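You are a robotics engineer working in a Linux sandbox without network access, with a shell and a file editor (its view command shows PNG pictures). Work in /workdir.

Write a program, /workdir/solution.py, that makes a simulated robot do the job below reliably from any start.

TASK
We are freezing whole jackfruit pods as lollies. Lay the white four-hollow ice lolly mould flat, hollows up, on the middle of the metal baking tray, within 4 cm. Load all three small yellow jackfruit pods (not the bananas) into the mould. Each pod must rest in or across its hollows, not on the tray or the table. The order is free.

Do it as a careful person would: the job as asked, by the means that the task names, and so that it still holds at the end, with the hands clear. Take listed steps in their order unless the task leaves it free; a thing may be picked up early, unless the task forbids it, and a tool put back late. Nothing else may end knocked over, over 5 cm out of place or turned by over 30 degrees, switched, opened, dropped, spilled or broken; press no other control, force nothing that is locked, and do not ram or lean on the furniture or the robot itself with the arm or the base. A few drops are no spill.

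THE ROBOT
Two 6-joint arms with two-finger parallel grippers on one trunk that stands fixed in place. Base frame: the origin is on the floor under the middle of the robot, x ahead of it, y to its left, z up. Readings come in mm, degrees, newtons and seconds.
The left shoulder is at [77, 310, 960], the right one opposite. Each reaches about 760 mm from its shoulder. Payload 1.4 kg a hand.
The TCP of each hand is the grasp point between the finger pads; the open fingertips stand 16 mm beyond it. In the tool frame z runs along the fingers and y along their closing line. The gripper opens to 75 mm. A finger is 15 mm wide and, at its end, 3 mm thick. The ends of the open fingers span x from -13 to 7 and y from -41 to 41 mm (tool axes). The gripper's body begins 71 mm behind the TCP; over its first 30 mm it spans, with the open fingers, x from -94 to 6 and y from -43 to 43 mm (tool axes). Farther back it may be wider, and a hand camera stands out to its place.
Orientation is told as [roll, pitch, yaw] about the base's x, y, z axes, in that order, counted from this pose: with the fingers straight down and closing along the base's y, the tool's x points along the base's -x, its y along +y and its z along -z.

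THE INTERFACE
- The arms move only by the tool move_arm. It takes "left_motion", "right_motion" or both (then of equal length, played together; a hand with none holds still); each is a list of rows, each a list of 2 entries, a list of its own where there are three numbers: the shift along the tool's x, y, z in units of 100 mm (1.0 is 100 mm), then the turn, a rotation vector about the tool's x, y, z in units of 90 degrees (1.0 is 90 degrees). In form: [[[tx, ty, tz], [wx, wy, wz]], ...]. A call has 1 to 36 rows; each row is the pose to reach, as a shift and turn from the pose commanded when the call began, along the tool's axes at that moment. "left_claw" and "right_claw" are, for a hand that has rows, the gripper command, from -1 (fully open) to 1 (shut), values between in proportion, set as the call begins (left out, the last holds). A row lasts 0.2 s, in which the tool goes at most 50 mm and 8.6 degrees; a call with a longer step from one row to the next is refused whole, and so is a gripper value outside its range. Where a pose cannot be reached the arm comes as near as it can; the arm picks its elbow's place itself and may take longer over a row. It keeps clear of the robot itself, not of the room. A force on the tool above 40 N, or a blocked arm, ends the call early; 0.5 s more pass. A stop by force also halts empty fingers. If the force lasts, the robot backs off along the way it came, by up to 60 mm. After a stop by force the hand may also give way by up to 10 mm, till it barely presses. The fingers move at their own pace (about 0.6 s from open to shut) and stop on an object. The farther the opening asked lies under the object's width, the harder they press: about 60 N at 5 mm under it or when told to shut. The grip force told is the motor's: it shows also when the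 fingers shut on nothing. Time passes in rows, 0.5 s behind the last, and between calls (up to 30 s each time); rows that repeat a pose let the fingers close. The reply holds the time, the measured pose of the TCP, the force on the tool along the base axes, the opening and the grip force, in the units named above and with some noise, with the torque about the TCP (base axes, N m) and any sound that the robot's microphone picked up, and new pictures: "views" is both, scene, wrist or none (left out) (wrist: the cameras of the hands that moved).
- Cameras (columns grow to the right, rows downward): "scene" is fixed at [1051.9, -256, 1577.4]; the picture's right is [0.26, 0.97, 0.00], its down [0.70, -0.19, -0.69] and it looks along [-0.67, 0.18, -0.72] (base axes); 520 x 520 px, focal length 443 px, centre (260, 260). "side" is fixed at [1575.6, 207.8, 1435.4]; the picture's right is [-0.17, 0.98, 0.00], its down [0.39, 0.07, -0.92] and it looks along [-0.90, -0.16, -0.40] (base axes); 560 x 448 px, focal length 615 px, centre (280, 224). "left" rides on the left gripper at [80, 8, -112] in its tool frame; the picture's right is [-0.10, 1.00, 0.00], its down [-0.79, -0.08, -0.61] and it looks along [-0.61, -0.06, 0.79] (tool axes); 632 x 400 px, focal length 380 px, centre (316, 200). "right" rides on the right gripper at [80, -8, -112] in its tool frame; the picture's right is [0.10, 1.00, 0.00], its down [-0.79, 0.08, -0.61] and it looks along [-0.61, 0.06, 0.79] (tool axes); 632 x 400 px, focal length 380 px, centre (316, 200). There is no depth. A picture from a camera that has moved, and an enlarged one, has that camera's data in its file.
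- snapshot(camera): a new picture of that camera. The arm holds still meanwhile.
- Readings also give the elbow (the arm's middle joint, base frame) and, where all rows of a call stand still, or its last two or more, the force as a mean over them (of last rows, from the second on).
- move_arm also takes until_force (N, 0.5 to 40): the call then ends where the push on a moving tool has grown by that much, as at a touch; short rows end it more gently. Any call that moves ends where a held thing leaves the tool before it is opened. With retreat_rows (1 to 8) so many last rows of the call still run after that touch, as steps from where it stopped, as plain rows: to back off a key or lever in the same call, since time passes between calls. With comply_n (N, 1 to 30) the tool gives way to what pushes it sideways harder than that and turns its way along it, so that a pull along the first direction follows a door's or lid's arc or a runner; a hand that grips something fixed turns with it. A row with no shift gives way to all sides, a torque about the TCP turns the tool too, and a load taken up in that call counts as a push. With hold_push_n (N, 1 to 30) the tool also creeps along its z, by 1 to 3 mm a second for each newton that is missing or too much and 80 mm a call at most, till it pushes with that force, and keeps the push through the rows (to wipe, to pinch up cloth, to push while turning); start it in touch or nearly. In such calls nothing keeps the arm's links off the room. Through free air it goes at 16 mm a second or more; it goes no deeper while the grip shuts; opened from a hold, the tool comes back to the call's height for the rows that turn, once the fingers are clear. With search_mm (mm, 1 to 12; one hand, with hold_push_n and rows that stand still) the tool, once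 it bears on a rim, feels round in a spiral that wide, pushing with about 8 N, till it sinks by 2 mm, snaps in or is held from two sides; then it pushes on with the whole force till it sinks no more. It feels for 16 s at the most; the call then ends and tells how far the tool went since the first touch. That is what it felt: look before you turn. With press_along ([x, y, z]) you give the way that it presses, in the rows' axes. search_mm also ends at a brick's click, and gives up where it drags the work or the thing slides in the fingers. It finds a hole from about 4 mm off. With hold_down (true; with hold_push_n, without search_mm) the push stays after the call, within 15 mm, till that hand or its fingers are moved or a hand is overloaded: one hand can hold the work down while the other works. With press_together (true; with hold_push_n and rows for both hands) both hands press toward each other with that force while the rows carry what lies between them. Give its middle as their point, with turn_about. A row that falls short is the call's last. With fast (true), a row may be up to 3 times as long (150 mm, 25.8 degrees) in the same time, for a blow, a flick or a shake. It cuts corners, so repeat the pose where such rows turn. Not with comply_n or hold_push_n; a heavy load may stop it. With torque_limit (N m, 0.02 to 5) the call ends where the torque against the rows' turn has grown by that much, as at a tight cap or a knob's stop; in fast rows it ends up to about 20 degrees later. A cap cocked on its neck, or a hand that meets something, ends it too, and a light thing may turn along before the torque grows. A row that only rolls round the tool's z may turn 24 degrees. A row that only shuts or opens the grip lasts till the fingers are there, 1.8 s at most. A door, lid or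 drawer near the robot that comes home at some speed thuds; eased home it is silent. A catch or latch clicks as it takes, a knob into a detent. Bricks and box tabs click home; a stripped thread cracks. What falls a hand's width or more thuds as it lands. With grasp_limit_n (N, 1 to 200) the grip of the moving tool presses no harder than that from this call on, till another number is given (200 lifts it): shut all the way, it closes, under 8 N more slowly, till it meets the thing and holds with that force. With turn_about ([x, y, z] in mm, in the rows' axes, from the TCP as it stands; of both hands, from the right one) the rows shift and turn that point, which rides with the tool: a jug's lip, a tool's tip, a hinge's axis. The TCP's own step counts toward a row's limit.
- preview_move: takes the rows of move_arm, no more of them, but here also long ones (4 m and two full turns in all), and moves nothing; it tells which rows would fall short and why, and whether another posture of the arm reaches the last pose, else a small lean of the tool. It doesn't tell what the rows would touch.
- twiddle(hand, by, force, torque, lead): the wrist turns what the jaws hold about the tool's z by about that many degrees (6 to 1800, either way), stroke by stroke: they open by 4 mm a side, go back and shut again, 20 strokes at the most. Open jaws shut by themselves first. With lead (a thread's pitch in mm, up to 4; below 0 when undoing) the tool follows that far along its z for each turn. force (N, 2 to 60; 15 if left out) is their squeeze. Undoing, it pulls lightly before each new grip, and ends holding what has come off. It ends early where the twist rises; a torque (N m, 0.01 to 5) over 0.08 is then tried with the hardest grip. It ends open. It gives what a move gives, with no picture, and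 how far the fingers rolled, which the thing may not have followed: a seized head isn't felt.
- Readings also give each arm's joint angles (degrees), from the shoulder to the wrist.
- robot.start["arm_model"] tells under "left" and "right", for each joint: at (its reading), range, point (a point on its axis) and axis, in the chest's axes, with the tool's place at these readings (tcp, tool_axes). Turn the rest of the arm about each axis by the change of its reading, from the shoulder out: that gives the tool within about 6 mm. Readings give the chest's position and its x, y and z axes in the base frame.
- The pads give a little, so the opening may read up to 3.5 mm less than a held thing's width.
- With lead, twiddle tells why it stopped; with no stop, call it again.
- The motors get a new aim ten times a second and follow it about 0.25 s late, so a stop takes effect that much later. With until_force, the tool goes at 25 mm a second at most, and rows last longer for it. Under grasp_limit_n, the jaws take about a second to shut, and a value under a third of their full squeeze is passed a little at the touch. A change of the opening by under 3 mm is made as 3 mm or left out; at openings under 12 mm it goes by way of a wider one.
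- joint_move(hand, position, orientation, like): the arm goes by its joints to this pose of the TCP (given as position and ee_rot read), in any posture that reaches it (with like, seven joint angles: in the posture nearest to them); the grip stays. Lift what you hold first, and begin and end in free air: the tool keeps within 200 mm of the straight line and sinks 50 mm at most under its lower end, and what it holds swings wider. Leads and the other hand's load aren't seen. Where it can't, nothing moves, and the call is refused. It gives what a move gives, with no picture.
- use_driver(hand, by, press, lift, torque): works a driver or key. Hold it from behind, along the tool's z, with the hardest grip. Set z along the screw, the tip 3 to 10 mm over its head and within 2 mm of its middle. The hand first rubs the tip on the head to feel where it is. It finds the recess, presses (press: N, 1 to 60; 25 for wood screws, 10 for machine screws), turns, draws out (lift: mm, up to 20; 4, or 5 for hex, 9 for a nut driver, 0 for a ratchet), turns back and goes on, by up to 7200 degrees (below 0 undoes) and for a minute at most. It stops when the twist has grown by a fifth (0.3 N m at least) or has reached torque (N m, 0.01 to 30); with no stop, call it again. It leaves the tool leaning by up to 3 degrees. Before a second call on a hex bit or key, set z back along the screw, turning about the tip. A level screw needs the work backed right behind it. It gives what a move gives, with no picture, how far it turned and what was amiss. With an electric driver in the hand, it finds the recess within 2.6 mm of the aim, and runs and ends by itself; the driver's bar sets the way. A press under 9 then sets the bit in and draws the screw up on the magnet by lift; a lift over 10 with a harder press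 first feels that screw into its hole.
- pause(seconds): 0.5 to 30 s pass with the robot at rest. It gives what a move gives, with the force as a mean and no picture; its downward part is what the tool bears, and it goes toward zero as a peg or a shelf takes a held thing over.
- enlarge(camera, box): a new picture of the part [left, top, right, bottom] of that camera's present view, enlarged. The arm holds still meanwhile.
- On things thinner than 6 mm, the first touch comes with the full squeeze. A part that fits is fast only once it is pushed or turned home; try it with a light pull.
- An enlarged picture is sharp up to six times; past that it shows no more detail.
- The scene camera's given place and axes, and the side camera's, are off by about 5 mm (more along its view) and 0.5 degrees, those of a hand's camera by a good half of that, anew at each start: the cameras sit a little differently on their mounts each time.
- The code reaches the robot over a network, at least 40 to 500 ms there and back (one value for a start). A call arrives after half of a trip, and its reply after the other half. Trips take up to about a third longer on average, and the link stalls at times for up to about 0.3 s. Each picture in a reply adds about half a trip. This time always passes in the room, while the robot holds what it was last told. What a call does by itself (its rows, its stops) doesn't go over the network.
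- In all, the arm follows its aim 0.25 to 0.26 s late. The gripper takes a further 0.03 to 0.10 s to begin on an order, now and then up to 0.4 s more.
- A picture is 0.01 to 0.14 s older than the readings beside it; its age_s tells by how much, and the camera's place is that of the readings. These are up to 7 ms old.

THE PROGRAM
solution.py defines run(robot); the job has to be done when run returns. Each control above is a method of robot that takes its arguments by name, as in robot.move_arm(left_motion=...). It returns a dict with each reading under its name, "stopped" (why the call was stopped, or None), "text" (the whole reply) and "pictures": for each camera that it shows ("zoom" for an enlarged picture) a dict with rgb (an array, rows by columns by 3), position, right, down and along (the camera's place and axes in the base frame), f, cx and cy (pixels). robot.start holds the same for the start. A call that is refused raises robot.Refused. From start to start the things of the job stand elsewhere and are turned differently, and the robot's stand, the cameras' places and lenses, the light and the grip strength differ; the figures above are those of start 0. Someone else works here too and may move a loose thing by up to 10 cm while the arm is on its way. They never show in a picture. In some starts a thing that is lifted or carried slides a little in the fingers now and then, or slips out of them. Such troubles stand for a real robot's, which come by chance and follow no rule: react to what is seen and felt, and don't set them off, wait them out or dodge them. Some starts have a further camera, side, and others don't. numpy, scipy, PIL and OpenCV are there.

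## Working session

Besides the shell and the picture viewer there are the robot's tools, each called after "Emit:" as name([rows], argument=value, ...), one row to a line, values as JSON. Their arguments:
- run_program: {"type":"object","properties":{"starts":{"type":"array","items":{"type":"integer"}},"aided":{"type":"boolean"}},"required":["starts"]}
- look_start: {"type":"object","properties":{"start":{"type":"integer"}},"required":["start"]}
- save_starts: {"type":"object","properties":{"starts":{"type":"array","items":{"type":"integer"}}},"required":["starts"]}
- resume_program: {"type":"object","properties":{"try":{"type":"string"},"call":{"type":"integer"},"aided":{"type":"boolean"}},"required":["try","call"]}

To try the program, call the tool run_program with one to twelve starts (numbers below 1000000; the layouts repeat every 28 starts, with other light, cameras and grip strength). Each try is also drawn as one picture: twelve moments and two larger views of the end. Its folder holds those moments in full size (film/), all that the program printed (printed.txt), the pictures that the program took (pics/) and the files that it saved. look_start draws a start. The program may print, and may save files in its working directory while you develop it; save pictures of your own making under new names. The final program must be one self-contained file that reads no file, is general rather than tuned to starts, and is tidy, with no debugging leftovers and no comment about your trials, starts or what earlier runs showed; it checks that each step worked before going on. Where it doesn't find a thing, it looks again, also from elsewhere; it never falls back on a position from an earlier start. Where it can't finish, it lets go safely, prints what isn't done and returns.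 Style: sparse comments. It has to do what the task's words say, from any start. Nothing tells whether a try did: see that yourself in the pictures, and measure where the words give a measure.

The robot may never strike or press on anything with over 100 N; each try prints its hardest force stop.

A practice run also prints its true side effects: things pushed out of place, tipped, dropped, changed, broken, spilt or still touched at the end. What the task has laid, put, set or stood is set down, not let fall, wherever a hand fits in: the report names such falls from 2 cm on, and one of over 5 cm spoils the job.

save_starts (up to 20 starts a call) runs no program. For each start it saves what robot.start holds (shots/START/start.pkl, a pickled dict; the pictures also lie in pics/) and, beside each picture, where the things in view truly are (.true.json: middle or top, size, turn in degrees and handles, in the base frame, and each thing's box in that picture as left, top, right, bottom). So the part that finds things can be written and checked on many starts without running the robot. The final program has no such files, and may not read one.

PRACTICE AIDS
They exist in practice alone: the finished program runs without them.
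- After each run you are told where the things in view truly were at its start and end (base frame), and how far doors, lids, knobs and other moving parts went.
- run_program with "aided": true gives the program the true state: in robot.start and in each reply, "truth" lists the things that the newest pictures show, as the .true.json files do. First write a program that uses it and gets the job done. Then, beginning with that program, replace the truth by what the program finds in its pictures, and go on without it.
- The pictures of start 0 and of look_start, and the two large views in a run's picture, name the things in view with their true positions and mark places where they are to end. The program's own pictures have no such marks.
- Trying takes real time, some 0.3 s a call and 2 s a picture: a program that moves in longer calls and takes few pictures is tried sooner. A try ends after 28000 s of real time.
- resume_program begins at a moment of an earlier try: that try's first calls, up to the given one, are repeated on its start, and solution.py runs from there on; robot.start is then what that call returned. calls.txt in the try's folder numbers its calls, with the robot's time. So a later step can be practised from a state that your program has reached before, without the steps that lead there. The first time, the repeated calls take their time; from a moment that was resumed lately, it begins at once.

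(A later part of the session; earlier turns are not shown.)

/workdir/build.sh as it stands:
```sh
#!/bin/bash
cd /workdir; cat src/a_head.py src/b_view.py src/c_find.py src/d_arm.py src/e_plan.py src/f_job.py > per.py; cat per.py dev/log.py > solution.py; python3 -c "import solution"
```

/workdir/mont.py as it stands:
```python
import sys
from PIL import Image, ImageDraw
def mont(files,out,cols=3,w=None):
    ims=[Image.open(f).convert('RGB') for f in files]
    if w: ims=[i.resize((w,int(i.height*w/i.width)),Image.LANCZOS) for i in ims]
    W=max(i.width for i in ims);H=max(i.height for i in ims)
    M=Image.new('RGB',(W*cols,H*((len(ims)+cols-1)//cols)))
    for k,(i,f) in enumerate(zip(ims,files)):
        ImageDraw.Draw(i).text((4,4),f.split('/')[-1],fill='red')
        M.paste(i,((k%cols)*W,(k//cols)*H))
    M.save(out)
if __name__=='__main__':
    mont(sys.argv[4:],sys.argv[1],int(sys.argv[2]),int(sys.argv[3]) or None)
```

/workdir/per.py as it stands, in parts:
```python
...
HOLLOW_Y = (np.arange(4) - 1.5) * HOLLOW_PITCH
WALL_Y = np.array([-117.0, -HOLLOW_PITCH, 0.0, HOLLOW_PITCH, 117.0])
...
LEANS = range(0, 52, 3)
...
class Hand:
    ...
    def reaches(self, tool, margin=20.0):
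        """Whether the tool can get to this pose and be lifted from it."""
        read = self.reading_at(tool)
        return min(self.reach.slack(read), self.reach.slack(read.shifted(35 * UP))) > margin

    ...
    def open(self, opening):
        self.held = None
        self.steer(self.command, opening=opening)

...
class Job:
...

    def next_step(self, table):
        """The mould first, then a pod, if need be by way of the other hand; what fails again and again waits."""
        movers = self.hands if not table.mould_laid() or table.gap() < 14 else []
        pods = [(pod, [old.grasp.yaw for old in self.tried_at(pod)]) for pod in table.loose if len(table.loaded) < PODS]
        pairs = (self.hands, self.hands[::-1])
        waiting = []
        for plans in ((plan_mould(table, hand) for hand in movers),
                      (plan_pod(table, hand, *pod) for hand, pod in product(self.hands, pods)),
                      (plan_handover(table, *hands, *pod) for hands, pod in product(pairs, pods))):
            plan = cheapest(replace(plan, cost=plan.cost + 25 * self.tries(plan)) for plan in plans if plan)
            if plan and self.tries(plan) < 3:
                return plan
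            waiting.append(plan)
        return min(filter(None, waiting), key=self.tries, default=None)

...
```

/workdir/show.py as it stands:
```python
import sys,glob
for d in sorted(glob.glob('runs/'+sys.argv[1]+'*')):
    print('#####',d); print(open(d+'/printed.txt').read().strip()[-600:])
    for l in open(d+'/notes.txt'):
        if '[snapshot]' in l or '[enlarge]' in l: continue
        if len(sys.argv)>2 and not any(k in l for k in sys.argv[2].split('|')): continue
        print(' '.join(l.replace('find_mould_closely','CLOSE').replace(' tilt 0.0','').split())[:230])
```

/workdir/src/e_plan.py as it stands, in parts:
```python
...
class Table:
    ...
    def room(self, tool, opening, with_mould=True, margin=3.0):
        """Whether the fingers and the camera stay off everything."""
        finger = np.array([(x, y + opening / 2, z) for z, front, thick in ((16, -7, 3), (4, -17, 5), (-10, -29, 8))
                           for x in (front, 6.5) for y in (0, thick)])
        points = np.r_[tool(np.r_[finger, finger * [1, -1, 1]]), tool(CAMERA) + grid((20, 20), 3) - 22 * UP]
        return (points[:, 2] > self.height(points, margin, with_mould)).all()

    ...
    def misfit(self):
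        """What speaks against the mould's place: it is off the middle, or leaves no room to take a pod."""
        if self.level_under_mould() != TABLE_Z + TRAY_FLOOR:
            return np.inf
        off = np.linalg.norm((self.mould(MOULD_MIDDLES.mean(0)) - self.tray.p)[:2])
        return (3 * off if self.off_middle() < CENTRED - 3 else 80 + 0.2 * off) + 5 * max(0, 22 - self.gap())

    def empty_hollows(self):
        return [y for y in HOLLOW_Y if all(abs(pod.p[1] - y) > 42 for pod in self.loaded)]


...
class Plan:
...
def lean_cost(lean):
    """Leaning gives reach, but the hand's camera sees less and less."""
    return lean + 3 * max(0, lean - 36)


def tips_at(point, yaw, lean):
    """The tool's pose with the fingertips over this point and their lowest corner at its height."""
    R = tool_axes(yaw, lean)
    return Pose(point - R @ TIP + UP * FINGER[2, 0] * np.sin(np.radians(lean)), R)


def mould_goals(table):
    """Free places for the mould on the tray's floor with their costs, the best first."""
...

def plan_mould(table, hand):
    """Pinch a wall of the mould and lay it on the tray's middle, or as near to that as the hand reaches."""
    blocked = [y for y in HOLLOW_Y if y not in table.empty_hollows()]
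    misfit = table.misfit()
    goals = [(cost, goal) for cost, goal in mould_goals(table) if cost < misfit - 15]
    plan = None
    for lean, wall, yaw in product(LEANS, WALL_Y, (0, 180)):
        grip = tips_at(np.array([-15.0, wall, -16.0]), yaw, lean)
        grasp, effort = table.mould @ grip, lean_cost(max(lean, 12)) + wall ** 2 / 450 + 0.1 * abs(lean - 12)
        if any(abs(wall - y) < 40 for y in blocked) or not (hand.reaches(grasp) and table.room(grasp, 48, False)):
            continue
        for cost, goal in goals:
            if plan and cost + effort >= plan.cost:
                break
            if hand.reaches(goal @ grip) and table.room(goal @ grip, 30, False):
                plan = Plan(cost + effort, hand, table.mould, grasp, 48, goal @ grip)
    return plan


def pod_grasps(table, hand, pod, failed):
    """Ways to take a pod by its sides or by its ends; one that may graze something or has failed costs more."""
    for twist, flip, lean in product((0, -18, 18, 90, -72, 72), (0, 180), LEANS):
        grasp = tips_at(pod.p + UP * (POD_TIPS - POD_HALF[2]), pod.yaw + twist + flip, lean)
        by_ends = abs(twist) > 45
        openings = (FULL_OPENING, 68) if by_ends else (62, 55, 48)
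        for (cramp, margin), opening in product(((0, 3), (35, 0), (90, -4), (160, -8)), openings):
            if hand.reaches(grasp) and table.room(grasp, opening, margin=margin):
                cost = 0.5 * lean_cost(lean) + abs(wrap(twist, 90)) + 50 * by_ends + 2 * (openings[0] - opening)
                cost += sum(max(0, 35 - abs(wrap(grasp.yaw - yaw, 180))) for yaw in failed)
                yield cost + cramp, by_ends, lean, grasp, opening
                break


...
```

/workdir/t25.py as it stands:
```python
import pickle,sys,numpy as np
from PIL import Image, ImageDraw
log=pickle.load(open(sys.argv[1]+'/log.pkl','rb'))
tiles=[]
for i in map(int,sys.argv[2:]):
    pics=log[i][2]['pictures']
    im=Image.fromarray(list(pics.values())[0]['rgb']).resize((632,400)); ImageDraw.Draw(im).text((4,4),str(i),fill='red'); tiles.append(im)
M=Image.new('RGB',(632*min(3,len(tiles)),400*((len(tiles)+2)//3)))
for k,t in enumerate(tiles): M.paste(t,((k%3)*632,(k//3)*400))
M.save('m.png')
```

```bash
cd /workdir; for s in 34 9; do python3 show.py 013_start$s 'survey|touch|grip|RAISED|SHORT|next_step|FAULT at|empty' | grep -v "^Starting\|^While\|move_pod\|lay_mould\|touch" | sed 's/release //; s/next_step //; s/survey ===== //; s/force.*//' | cut -c1-135 | tail -24; echo; done;  python3 show.py 013_start12 'touch|shows_pod|RAISED' | head -8 | cut -c1-100; i=$(grep "shows_pod False" runs/013_start12/notes.txt | cut -d' ' -f1); python3 t25.py runs/013_start12 $((i-1)); cp m.png m1.png; python3 mont.py m.png 3 520 m1.png runs/013_start34/film/11* runs/013_start9/film/11*
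```

```text
228 MOULD right cost 144 grasp [ 573.7 -122.7 831.2] yaw -2.6 tilt 27.0 o48 [ 582.5 -123.4 831.2] yaw -0.0 tilt 27.0 False
245 grip right 18.0
285 off 62.5 loose 3 loaded [] rel [-22.6 32.3]
286 POD right cost 100 grasp [ 618.6 -288. 825.7] yaw 3.4 tilt 27.0 o55 [ 604.6 -154.5 843.6] yaw 0.2 tilt 30.0 True
319 grip right 34.6
329 FAULT at [ 615.7 -181.6 863.8]
333 go RAISED Setback('the right hand lost what it held')
349 off 62.9 loose 2 loaded [[-22.0, -61.0, -7.0]] rel [-22.7 32.8]
350 MOULD right cost 109 grasp [593. -63.3 830.8] yaw 0.1 tilt 36.0 o48 [616.1 -96.4 830.8] yaw 5.9 tilt 36.0 False
369 grip right 17.6
410 off 27.7 loose 2 loaded [[-21.0, -61.0, -7.0]] rel [ 9.7 -1.4]
411 POD right cost 154 grasp [508.5 94.4 820.7] yaw 80.9 tilt 42.0 o62 [ 634.5 -127.3 843. ] yaw 0.3 tilt 39.0 True
446 grip RAISED Setback("the right hand's grip missed")
462 off 27.7 loose 2 loaded [[-21.0, -61.0, -7.0]] rel [ 9.7 -1.4]
463 POD right cost 159 grasp [519. 128.3 820.7] yaw 43.6 tilt 42.0 o62 [ 634.5 -127.2 843. ] yaw 0.3 tilt 39.0 True
499 grip right 32.8
544 empty right True 10.4
560 off 26.8 loose 1 loaded [[-21.0, -61.0, -7.0], [-4.0, 29.0, -1.0]] rel [ 8.8 -1.6]
561 POD right cost 247 grasp [ 543.5 -486.4 821.8] yaw 9.9 tilt 24.0 o62 [627.7 -68.9 842.7] yaw 12.5 tilt 42.0 True
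594 grip right 35.1
620 FAULT at [ 614.1 -166.1 884.4]
624 go RAISED Setback('the right hand lost what it held')
736 off 26.8 loose 0 loaded [[-12.0, -36.0, 0.0], [3.0, 32.0, -36.0]] rel [ 8.7 -1.6]
737 None

227 grip left 18.0
267 off 44.1 loose 3 loaded [] rel [ 3.3 34.3]
268 POD right cost 95 grasp [ 511.1 -125.6 825.7] yaw -18.8 tilt 18.0 o62 [545.3 5.9 843.3] yaw 0.1 tilt 36.0 True
300 grip right 35.5
308 go RAISED Setback('the right hand lost what it held')
324 off 44.1 loose 3 loaded [] rel [ 3.3 34.3]
325 POD left cost 96 grasp [424.2 261.2 820.8] yaw 77.0 tilt 3.0 o62 [548.9 66.7 843.8] yaw 0.1 tilt 21.0 True
356 grip left 32.5
396 empty left True 12.8
411 off 46.0 loose 2 loaded [[4.0, 28.0, -1.0]] rel [ 1.8 35.6]
412 POD right cost 146 grasp [ 463.1 -325.6 821.7] yaw 10.9 tilt 18.0 o62 [543.8 7.2 843.3] yaw 0.1 tilt 36.0 True
444 grip right 34.0
489 empty right True 12.4
504 off 45.5 loose 1 loaded [[4.0, 28.0, -1.0], [7.0, -33.0, 7.0]] rel [ 2. 35.2]
505 POD right cost 149 grasp [ 511.9 -122.9 825.6] yaw 5.4 tilt 30.0 o62 [546.5 -54. 843.7] yaw 0.2 tilt 27.0 True
537 grip right 32.9
543 FAULT at [ 517. -105.1 864. ]
547 go RAISED Setback('the right hand lost what it held')
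562 off 45.5 loose 1 loaded [[4.0, 28.0, -1.0], [7.0, -33.0, 7.0]] rel [ 2. 35.2]
563 POD right cost 181 grasp [ 524.7 -107.4 825.8] yaw 88.1 tilt 21.0 o75.0 [547. -62.5 843.5] yaw 78.2 tilt 33.0 True
597 grip right 57.4
621 go RAISED Setback('the right hand lost what it held')
636 off 45.6 loose 0 loaded [[-15.0, -93.0, -1.0], [4.0, 28.0, -1.0], [8.0, -33.0, 7.0]] rel [ 1.9 35.2]
637 None

##### runs/013_start12
Starting afresh: the pod is not between the fingers
Starting afresh: the right hand lost what it held
Done: the mould is on the tray with all three pods in it.
112 touch_down left 814.4 force [1.0, -0.7, 7.6]
122 shows_pod False 0.0s
123 move_pod RAISED Setback('the pod is not between the fingers')
158 touch_down left 814.5 force [0.1, -0.4, 4.8]
```

View /workdir/m.png

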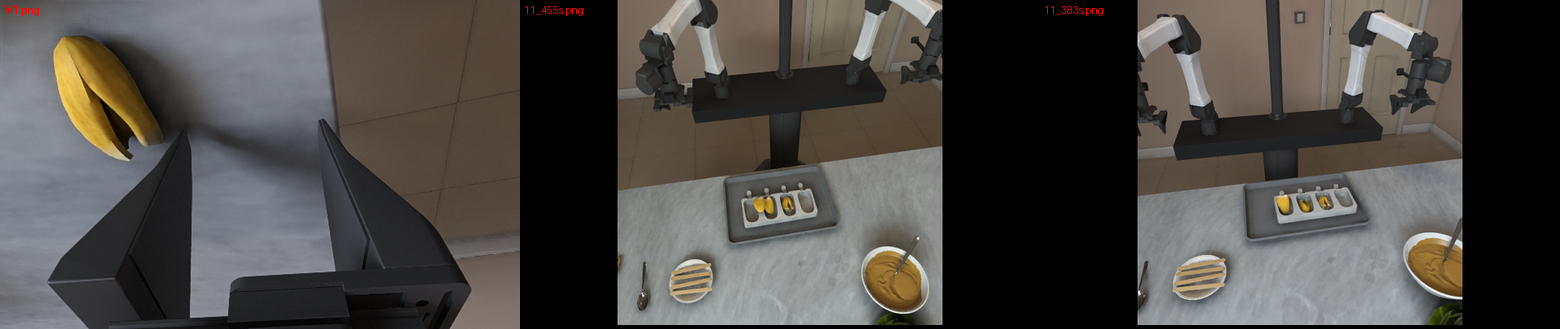

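```bash
cd /workdir && python3 - <<'EOF'
def sub(f, a, b):
    s=open(f).read(); assert s.count(a)==1,(f,a,s.count(a)); open(f,'w').write(s.replace(a,b))
sub('src/e_plan.py','else 80 + 0.2 * off)','else 150 + 0.2 * off)')
s=open('src/e_plan.py').read()
a=s.index('def plan_mould'); b=s.index('def pod_grasps')
s=s[:a]+'''def mould_grips(table, hand):
    """Ways to pinch a wall between empty hollows: cost, the tool in the mould's frame, opening and depth."""
    blocked = [y for y in HOLLOW_Y if y not in table.empty_hollows()]
    walls = [wall for wall in WALL_Y if all(abs(wall - y) > 40 for y in blocked)]
    for lean, wall, yaw in product(LEANS, walls, (0, 180)):
        cost = 1.5 * lean_cost(max(lean, 12)) + wall ** 2 / 300 + 0.1 * abs(lean - 12)
        for cramp, opening, depth in ((0, 48, 16), (10, 34, 16), (40, 34, 9)):
            grip = tips_at(np.array([-15.0, wall, -depth]), yaw, lean)
            if hand.reaches(table.mould @ grip) and table.room(table.mould @ grip, opening, False):
                yield cost + cramp, grip, opening
                break


def plan_mould(table, hand):
    """Lay the mould on the tray's middle, or as near to that as the hand reaches."""
    misfit = table.misfit()
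    goals = [(cost, goal) for cost, goal in mould_goals(table) if cost < misfit - 15]
    plan = None
    for effort, grip, opening in mould_grips(table, hand):
        for cost, goal in goals:
            if plan and cost + effort >= plan.cost:
                break
            if hand.reaches(goal @ grip) and table.room(goal @ grip, 30, False):
                plan = Plan(cost + effort, hand, table.mould, table.mould @ grip, opening, goal @ grip)
    return plan


'''.replace(': cost, the tool in the mould\'s frame, opening and depth.',': cost, the tool in the mould\'s frame and the opening.')+s[b:]
open('src/e_plan.py','w').write(s)
EOF
./build.sh; tail -3 runs/013_start9/calls.txt; cat t15.py | head -40
```

```text
282 378.8 s snapshot
283 380.8 s enlarge
284 382.8 s enlarge
import pickle,json,time,sys,numpy as np
from per import *
class FR: pass
def truth(i): return json.load(open(f'shots/{i}/pics/000_scene.true.json'))['things']
def P(p): return f'{np.round(p.p)} y{p.yaw:.0f} l{p.tilt:.0f}'
def play(J,tb):
    J.tried=[]
    for k in range(9):
        if tb.mould_laid() and len(tb.loaded)==3: break
        t0=time.time(); p=J.next_step(tb)
        if not p: break
        J.tried.append(p)
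        if p.thing is tb.mould:
            g=tb.mould.inverse()@p.grasp; tb=replace(tb,mould=p.release@g.inverse()); print(f'   M {p.hand.name:5} wall {g.p[1]:.0f} lean {g.tilt:.0f} off {(tb.mould(MOULD_MIDDLES.mean(0))-tb.tray.p)[:2].round()} yaw {tb.mould.yaw:.0f} cost {p.cost:.0f} {time.time()-t0:.1f}s')
        else:
            print(f'   P {p.hand.name:5} {P(p.grasp)} o{p.opening} -> {P(p.release)} {p.hollow} cost {p.cost:.0f} {time.time()-t0:.1f}s'); tb=tb.without(p.thing)
            q=Pose.flat(*p.release(TIP)[:2],810.5,p.thing.yaw+p.release.yaw-p.grasp.yaw)
            if p.hollow: q.p[2]=tb.mould.p[2]-6; tb.loaded=tb.loaded+[tb.mould.inverse()@q]
            else: tb.loose=tb.loose+[q]
    if len(tb.loaded)<3 or not tb.mould_laid(): print('   FAIL')
def job(i):
    r=FR(); r.start=pickle.load(open(f'shots/{i}/start.pkl','rb')); return Job(r)
if __name__=='__main__':
  seen=set()
  for i in range(28):
    TT=truth(i); T={t['name']:t for t in TT}; x,y=T['baking tray']['centre'][:2]
    if (x,y) in seen: continue
    seen.add((x,y)); print(i,x,y)
    play(job(i),Table(Pose.flat(x,y,818,0),Pose.flat(x+39,y+350,826,0),[Pose.flat(*t['centre'],t['yaw']-8) for t in TT if t['name']=='jackfruit pod'],[]))
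```

```bash
cd /workdir && ./build.sh && wc -l per.py && cat src/a_head.py src/b_view.py
```

```text
1202 per.py
"""Lay the lolly mould on the middle of the baking tray and load three jackfruit pods into it.

Lengths are in mm, angles in degrees. The fixed cameras find things roughly; every grasp and
every release is aimed with the camera of the hand that makes it.
"""
from dataclasses import dataclass, field, replace
from itertools import product

import cv2
import numpy as np
from scipy.interpolate import splev, splprep
from scipy.ndimage import gaussian_filter1d, map_coordinates
from scipy.optimize import least_squares
from scipy.spatial.transform import Rotation

HANDS = ("left", "right")
TABLE_Z = 800.0
WORK_MIDDLE, WORK_HALF = np.array([560.0, 0.0]), np.array([290.0, 680.0])
UP = np.array([0.0, 0.0, 1.0])
FINGERS_DOWN = np.diag([-1.0, 1.0, -1.0])

TRAY_HALF = np.array([130.0, 180.0])
TRAY_FLOOR_HALF = np.array([112.5, 162.5])
TRAY_RIM, TRAY_FLOOR = 18.0, 4.0

# Mould frame: origin in the middle of the top face, x along the hollows, away from the stick tabs.
MOULD_HALF = np.array([49.0, 120.3])
MOULD_HEIGHT, MOULD_TABS, HOLLOW_PITCH = 26.0, 36.0, 60.8
MOULD_MIDDLES = np.array([[0.0, 0.0, 0.0], [-49.0, 0.0, 0.0]])  # with or without its tabs, the middle is between
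HOLLOW_Y = (np.arange(4) - 1.5) * HOLLOW_PITCH
WALL_Y = np.array([-117.0, -HOLLOW_PITCH, 0.0, HOLLOW_PITCH, 117.0])
HOLLOW_SIDE = [(45.0, 0), (44.6, 3.9), (43.8, 7.9), (42.1, 12.1), (38.5, 16), (32.4, 19.1), (24.5, 20.7),
               (16.4, 21.5), (8.8, 22), (1.3, 22.4), (-6.5, 22.8), (-15, 23), (-24.4, 22.9), (-32.9, 21),
               (-38.5, 17.2), (-41.2, 12.6), (-41.8, 8), (-42, 3.9), (-42, 0)]

POD_HALF = np.array([28.5, 19.0, 10.5])

# A finger's outline as its camera sees it: tool x, distance out from the pad, tool z.
FINGER = np.array([(-50, 1.9, -34.7), (-7.3, 0.1, 14.9), (6.5, 0.1, 16), (6.5, 2.7, 16), (6.3, 7.6, -10.7),
                   (6.7, 24.6, -52)])
TIP = np.array([0.0, 0.0, 16.0])
CAMERA = np.array([80.0, 0.0, -112.0])
FULL_OPENING = 75.0

PARKED = np.array([270.0, 450.0, 980.0])
CLEAR_Z = TABLE_Z + 85
LEANS = range(0, 52, 3)
STAGE, CLEARANCE = 36.0, 12.0  # of a carried thing's way
CARRIED_MOULD = TABLE_Z + TRAY_RIM + CLEARANCE + 2 + MOULD_HEIGHT

PODS = 3
CENTRED = 34.0  # how far from the tray's middle the mould's may be measured
MOULD_GRIP, POD_GRIP = 40.0, 4.0  # newtons
POD_TIPS = 4.5  # how far over a pod's underside the fingertips hold it
MOST_STEPS = 20


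# ---------------------------------------------------------------- geometry

def turn(axis, degrees):
    return Rotation.from_euler(axis, degrees, degrees=True).as_matrix()


def rotvec(R):
    return Rotation.from_matrix(R).as_rotvec(degrees=True)


def from_rotvec(w):
    return Rotation.from_rotvec(w, degrees=True).as_matrix()


def wrap(angle, period=360.0):
    return (angle + period / 2) % period - period / 2


def grid(half, n):
    return np.array([(a * half[0], b * half[1], 0) for a, b in product(np.linspace(-1, 1, n), repeat=2)])


def tool_axes(yaw, lean):
    """Fingers down, turned by yaw, their tips leaning forward; the closing line stays level."""
    return turn("z", yaw) @ turn("y", -lean) @ FINGERS_DOWN


@dataclass(eq=False)
class Pose:
    p: np.ndarray
    R: np.ndarray = field(default_factory=lambda: np.eye(3))

    @staticmethod
    def flat(x, y, z, yaw):
        return Pose(np.array([x, y, z], float), turn("z", yaw))

    def __call__(self, points):
        return np.asarray(points, float) @ self.R.T + self.p

    def __matmul__(self, other):
        return Pose(self(other.p), self.R @ other.R)

    def inverse(self):
        return Pose(-self.R.T @ self.p, self.R.T)

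    def shifted(self, by):
        return Pose(self.p + by, self.R)

    @property
    def yaw(self):
        return float(np.degrees(np.arctan2(-self.R[0, 1], self.R[1, 1])))

    @property
    def tilt(self):
        return float(np.degrees(np.arccos(min(1.0, abs(self.R[2, 2])))))


# ---------------------------------------------------------------- pictures

@dataclass
class View:
    """A picture with its camera (x right, y down, z along) and the pixels that show the room."""
    rgb: np.ndarray
    camera: Pose
    f: float
    centre: np.ndarray
    clear: np.ndarray

    @staticmethod
    def of(picture):
        axes = np.array([picture[k] for k in ("right", "down", "along")], float).T
        camera = Pose(np.array(picture["position"], float), Rotation.from_matrix(axes).as_matrix())
        rgb = np.ascontiguousarray(picture["rgb"], np.uint8)
        return View(rgb, camera, float(picture["f"]), np.array([picture["cx"], picture["cy"]], float),
                    np.ones(rgb.shape[:2], np.uint8))

    def project(self, points):
        q = (np.asarray(points, float) - self.camera.p) @ self.camera.R
        return self.centre + self.f * q[..., :2] / np.maximum(q[..., 2:], 1e-3)

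    def on_plane(self, pixels, z):
        q = (np.asarray(pixels, float) - self.centre) / self.f
        ray = np.concatenate([q, np.ones_like(q[..., :1])], -1) @ self.camera.R.T
        return self.camera.p + ray * (z - self.camera.p[2]) / np.minimum(ray[..., 2:], -1e-3)

    def shows(self, pixels):
        return map_coordinates(self.clear, [pixels[..., 1] - 0.5, pixels[..., 0] - 0.5], order=0) > 0

    def from_above(self, image, x, y, z):
        """The image laid on the grid x by y at height z, and where the grid is in view."""
        uv = self.project(np.stack(np.broadcast_arrays(x[:, None], y, z), -1)).clip(-9, 9999).astype(np.float32)
        top = cv2.remap(image, uv[..., 0] - 0.5, uv[..., 1] - 0.5, cv2.INTER_LINEAR, borderMode=cv2.BORDER_REPLICATE)
        return top, self.shows(uv).astype(np.uint8)

    def grey(self):
        return self.rgb.astype(np.float32).mean(2)

    def balanced(self):
        """The colours, scaled so that the worktop comes out as (1, 1, 1)."""
        rgb = cv2.GaussianBlur(self.rgb.astype(np.float32), (0, 0), 0.8) + 1
        sample = rgb[::4, ::4][self.clear[::4, ::4] > 0]
        sample = sample[sample.mean(1) >= np.median(sample.mean(1))]
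        blueness = sample[:, 2] / sample[:, 0]
        return rgb / np.median(sample[blueness >= np.percentile(blueness, 60)], axis=0)

    def greys_only(self):
        """The view without the floor, the black robot and coloured things."""
        rgb = self.balanced()
        other = (rgb[..., 0] > 1.25 * rgb[..., 2] + 0.02) | (rgb.mean(2) < 0.3)
        other = cv2.morphologyEx(other.astype(np.uint8), cv2.MORPH_OPEN, np.ones((3, 3)))
        return replace(self, clear=self.clear & (1 - cv2.dilate(other, np.ones((5, 5)))))


@dataclass
class Edges:
    """Points on a thing's edges with tangents; if sided, the brighter side lies to the tangent's right."""
    points: np.ndarray
    tangents: np.ndarray
    sided: bool

    @staticmethod
    def along(lines, step, sided=True):
        points, tangents = [], []
        for line in lines:
            line = np.asarray(line, float)
            line = np.pad(line, ((0, 0), (0, 3 - line.shape[1])))
            run = np.r_[0, np.cumsum(np.linalg.norm(np.diff(line, axis=0), axis=1))]
            n = max(1, round(run[-1] / step))
            at = (np.arange(n) + 0.5) * run[-1] / n
            k = np.searchsorted(run, at) - 1
            tangent = (line[k + 1] - line[k]) / (run[k + 1] - run[k])[:, None]
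            points.append(line[k] + tangent * (at - run[k])[:, None])
            tangents.append(tangent)
        return Edges(np.vstack(points), np.vstack(tangents), sided)


def mould_edges():
    side = np.array(HOLLOW_SIDE, float)
    spline, _ = splprep(np.r_[side, side[-2::-1] * [1, -1]].T, s=0, per=True)
    hollow = np.array(splev(np.linspace(0, 1, 200), spline)).T
    a, b = MOULD_HALF
    lines = [hollow + [0, y] for y in HOLLOW_Y]
    lines += [[(a, b - 9), (a, 9 - b)], [(a - 9, -b), (9 - a, -b)], [(9 - a, b), (a - 9, b)]]
    lines += [[(-a, y + 12), (-a, y + HOLLOW_PITCH - 12)] for y in HOLLOW_Y[:3]]
    return Edges.along(lines, 3.0)


def rounded_box(half, radius, z):
    outline = []
    for k, signs in enumerate([(1, 1), (-1, 1), (-1, -1), (1, -1)]):
        t = np.radians(90 * k + np.linspace(0, 90, 10))
        corner = (half - radius) * signs + radius * np.c_[np.cos(t), np.sin(t)]
        outline += [(x, y, z) for x, y in corner]
    return outline + outline[:1]


def tray_edges(eye=None):
    """The rim's two edges and, given the eye's place in the tray's frame, the floor's where it shows."""
    inner = TRAY_HALF - 6.5
    rim = Edges.along([rounded_box(TRAY_HALF, 20, -1.5), rounded_box(inner, 14, 0)], 4.0, sided=False)
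    if eye is None:
        return rim
    floor = Edges.along([rounded_box(TRAY_FLOOR_HALF, 8, TRAY_FLOOR - TRAY_RIM)], 4.0)
    ray = eye - floor.points
    shown = (abs(floor.points - ray * floor.points[:, 2:] / ray[:, 2:])[:, :2] < inner - 5).all(1)
    return Edges(np.r_[rim.points, floor.points[shown]], np.r_[rim.tangents, floor.tangents[shown]], False)


def finger_edges(opening):
    one = FINGER + [0, opening / 2, 0]
    return Edges.along([one[::-1], one * [1, -1, 1]], 0.8)


MOULD_EDGES = mould_edges()


@dataclass
class Fit:
    pose: Pose
    agree: float  # share of the visible edge points that lie on an edge of the picture
    seen: float  # share of the edge points that are visible

    @property
    def score(self):
        return self.agree * np.sqrt(self.seen)


def fit_edges(view, edges, pose, spread, pivot=None, reach=8.0):
    """Move pose till the edges lie on the picture's; spread is its doubt in x, y, z and turns about pivot."""
    grey = cv2.GaussianBlur(view.grey(), (0, 0), 0.6)
    prior = np.diag(np.asarray(spread, float) ** -2.0)
    pivot = pose.p if pivot is None else pivot
    moved = np.zeros(6)
    for span in np.maximum(reach * np.array([1, 0.7, 0.5, 0.3, 0.2, 0.1]), 2.5):
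        X = pose(edges.points)
        uv = view.project(X)
        t = view.project(X + 0.1 * edges.tangents @ pose.R.T) - uv
        normal = np.c_[-t[:, 1], t[:, 0]] / (np.linalg.norm(t, axis=1, keepdims=True) + 1e-9)
        s = 0.5 * np.arange(-int(2 * span) - 4, int(2 * span) + 5)
        probes = uv[:, None] + s[:, None] * normal[:, None]
        profile = map_coordinates(grey, [probes[..., 1] - 0.5, probes[..., 0] - 0.5], order=1, mode="nearest")
        shown = view.shows(probes)
        rise = 2 * gaussian_filter1d(profile, 1.2, order=1) / (profile.mean(1, keepdims=True) + 20) * shown
        rise = rise if edges.sided else abs(rise)
        k = np.argmax((rise * np.exp(-0.5 * (s / span) ** 2))[:, 2:-2], 1) + 2
        before, peak, after = (rise[np.arange(len(k)), k + d] for d in (-1, 0, 1))
        offset = s[k] + 0.5 * np.clip(0.5 * (before - after) / np.minimum(before - 2 * peak + after, -1e-6), -1, 1)
        visible = shown[:, len(s) // 2]
        found = visible & (peak > 0.012) & (peak >= before) & (peak >= after)
        motions = list(np.eye(3)) + [np.cross(np.radians(axis), X - pivot - moved[:3]) for axis in np.eye(3)]
        J = np.stack([((view.project(X + 0.01 * m) - uv) * normal).sum(1) * 100 for m in motions], 1)
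        step = np.zeros(6)
        for scale in np.maximum(span * np.array([1, 0.6, 0.4, 0.3]), 0.8):
            weight = 0.1 * found * np.minimum(peak / 0.04, 1) / (1 + ((offset - J @ step) / scale) ** 2) ** 2
            step = np.linalg.solve(J.T @ (weight[:, None] * J) + prior, J.T @ (weight * offset) - prior @ moved)
        R, about = from_rotvec(step[3:]), pivot + moved[:3]
        pose = Pose(R @ (pose.p - about) + about + step[:3], R @ pose.R)
        moved += step
    agree = (found * np.exp(-0.5 * (offset - J @ step) ** 2)).sum() / max(visible.sum(), 1)
    return Fit(pose, float(agree), float(visible.mean()))


def search_edges(view, edges, z, centre, half, yaws, cell=3.0, keep=5):
    """Likeliest flat poses of a thing whose edges lie at height z, within half (x, y) of centre."""
    def directions(g):
        return g if edges.sided else np.stack([g[..., 0] ** 2 - g[..., 1] ** 2, 2 * g[..., 0] * g[..., 1]], -1)

    r = int(np.linalg.norm(edges.points, axis=1).max() / cell) + 2
    n = (np.asarray(half) * np.ones(2) / cell).astype(int)
    x, y = (centre[i] + cell / 2 * np.arange(-2 * (n[i] + r), 2 * (n[i] + r) + 1) for i in (0, 1))
    top, shown = view.from_above(view.grey(), x, y, z)
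    top = cv2.GaussianBlur(np.log(top + 20), (0, 0), 2.0)[::2, ::2]
    shown = cv2.erode(shown[::2, ::2], np.ones((3, 3)))
    slope = np.dstack(np.gradient(top)) * shown[..., None]
    slope = directions(slope / np.sqrt((slope ** 2).sum(2, keepdims=True) + 0.02 ** 2)).astype(np.float32)
    peaks = []
    for yaw in yaws:
        R = turn("z", yaw)
        at = np.rint((edges.points @ R.T)[:, :2] / cell).astype(int) + r
        template = np.zeros((2 * r + 1, 2 * r + 1, 2), np.float32)
        np.add.at(template, tuple(at.T), directions(np.cross(edges.tangents @ R.T, UP)[:, :2]))
        match = cv2.matchTemplate(slope, template, cv2.TM_CCORR)
        tops = np.argwhere(match == cv2.dilate(match, np.ones((9, 9))))
        for i, j in tops[np.argsort(-match[tuple(tops.T)])[:3]]:
            peaks.append((match[i, j], centre[0] + cell * (i - n[0]), centre[1] + cell * (j - n[1]), yaw))
    best = []
    for _, px, py, yaw in sorted(peaks, reverse=True):
        if all(np.hypot(px - q.p[0], py - q.p[1]) > 15 or abs(wrap(yaw - q.yaw)) > 12 for q in best):
            best.append(Pose.flat(px, py, z, yaw))
            if len(best) == keep:
                break
    return best
```

```bash
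cd /workdir && cat src/c_find.py
```

```text
# ---------------------------------------------------------------- finding things

def yellowness(view):
    red, green, blue = np.moveaxis(view.balanced(), 2, 0)
    return (green - blue) / (red + 0.05) * (red > 0.25) * (green < 0.97 * red) * (green > 0.6 * red)


def hull_area(points):
    return cv2.contourArea(cv2.convexHull(points))


def cut_at_waist(points):
    """The blob's two parts if it has a waist, as two pods that touch do; else the blob."""
    sides = [along > limit for along in (points @ turn("z", angle)[:2, 0] for angle in range(0, 180, 10))
             for limit in np.percentile(along, range(35, 66, 5))]
    parts = min(([points[side], points[~side]] for side in sides), key=lambda parts: sum(map(hull_area, parts)))
    return parts if sum(map(hull_area, parts)) < 0.93 * hull_area(points) else [points]


def find_pods(view, z, centre, half, whole=True):
    """Poses (x along the length) of yellow things of a pod's size, as ellipsoids with their middles at height z."""
    x, y = (np.arange(c - h, c + h) for c, h in zip(centre, half * np.ones(2)))
    yellow, shown = view.from_above(yellowness(view), x, y, z)
    yellow *= shown
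    border = cv2.erode(shown, np.ones((5, 5)), borderValue=0) == 0
    strong = cv2.morphologyEx((yellow > 0.3).astype(np.uint8), cv2.MORPH_CLOSE, np.ones((7, 7)))
    _, labels, boxes, _ = cv2.connectedComponentsWithStats(strong)
    blobs, pods = [], []
    for k in np.flatnonzero((boxes[:, 4] > 250) & (boxes[:, 4] < 5500)):
        blob = labels == k
        if np.percentile(yellow[blob], 75) < 0.38 or whole and border[blob].any():
            continue
        pale = blob.astype(np.uint8)
        for _ in range(6):
            pale = cv2.dilate(pale, np.ones((3, 3))) & ((yellow > 0.2) | blob)
        points = np.argwhere(pale).astype(np.int32)
        blobs += cut_at_waist(points) if hull_area(points) > 2900 else [points]
    for points in blobs:
        m = cv2.moments(cv2.convexHull(points))
        middle = np.array([x[0] + m["m10"] / m["m00"], y[0] + m["m01"] / m["m00"], z])
        slant = (middle - view.camera.p)[:2] / (view.camera.p[2] - z)
        shape = 4 * np.array([[m["mu20"], m["mu11"]], [m["mu11"], m["mu02"]]]) / m["m00"]
        squares, axes = np.linalg.eigh(shape - POD_HALF[2] ** 2 * np.outer(slant, slant))
        size = np.sqrt(np.maximum(squares[::-1], 1))
        if 15 < size[0] < 42 and 7 < size[1] < 30 and np.linalg.norm(slant) < 3:
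            pods.append(Pose.flat(*middle, np.degrees(np.arctan2(axes[1, 1], axes[0, 1]))))
    return pods


def shows_pod(view, pod):
    """Whether the picture is yellow where the pod should be, from however flat an angle."""
    yellow = cv2.morphologyEx((yellowness(view) > 0.2).astype(np.uint8), cv2.MORPH_CLOSE, np.ones((25, 25)))
    return replace(view, clear=yellow).shows(view.project(pod(grid(POD_HALF / 2, 5)))).mean() > 0.45


def best(fits):
    return max(fits, key=lambda fit: fit.score)


def at_height(view, pose, z):
    """The pose laid flat and moved along its line of sight to height z."""
    return Pose.flat(*view.on_plane(view.project(pose.p), z), pose.yaw)


def fit_roughly(view, edges, pose):
    reach = np.clip(7 * view.f / np.linalg.norm(pose.p - view.camera.p), 3, 10)
    return fit_edges(view, edges, pose, (15, 15, 15, 1.5, 1.5, 3), reach=reach)


def find_tray(view, centre, half, yaws, cell):
    """The tray, sought at three heights because the camera is not quite where it is said to be."""
    def refine(pose):
        return fit_roughly(view, tray_edges(pose.inverse()(view.camera.p)), pose)

    z = TABLE_Z + TRAY_RIM
    fit = best(refine(pose) for offset in (-22, 0, 22)
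               for pose in search_edges(view, tray_edges(), z + offset, centre, half, yaws, cell, 4))
    fit = best(refine(fit.pose.shifted(step)) for step in grid((6, 6), 3))
    return replace(fit, pose=at_height(view, fit.pose, z))


def find_mould(view, z, centre, half, yaws, cell):
    fit = best(fit_roughly(view, MOULD_EDGES, pose @ Pose(step))
               for pose in search_edges(view, MOULD_EDGES, z, centre, half, yaws, cell, 6) for step in grid((5, 3), 3))
    return replace(fit, pose=at_height(view, fit.pose, z))


def find_mould_closely(view, guess, pivot):
    """The mould's full pose in a hand's picture; it may have tipped about the pivot, or lie elsewhere."""
    def refine(pose):
        return fit_edges(view, MOULD_EDGES, pose, (6, 6, 6, 4, 4, 4), pivot, 14)

    def search(angles, half, yaws, keep):
        tip = Pose(pivot, from_rotvec(guess.R @ angles)) @ Pose(-pivot)
        levelled = replace(view, camera=tip.inverse() @ view.camera)
        poses = search_edges(levelled, MOULD_EDGES, guess.p[2], guess.p, half, guess.yaw + yaws, 2.0, keep)
        return [refine(tip @ pose) for pose in poses]

    yellow = cv2.dilate((yellowness(view) > 0.3).astype(np.uint8), np.ones((9, 9)))
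    view = replace(view, clear=view.clear & (1 - yellow))
    fit = refine(guess)
    if fit.agree < 0.78:
        tips = product((-5, 0, 5), (-7, -3.5, 0, 3.5, 7), [0])
        fit = best([fit] + [search(angles, 44, np.arange(-8, 9, 4), 1)[0] for angles in tips])
    if fit.agree < 0.7:
        others = [other for pitch in (-4, 0, 4) for other in search((0, pitch, 0), 130, np.arange(0, 360, 4), 5)]
        fit = best([fit] + [other for other in others if other.agree > max(fit.agree, 0.6) + 0.05])
    return best([fit, refine(fit.pose)])
```

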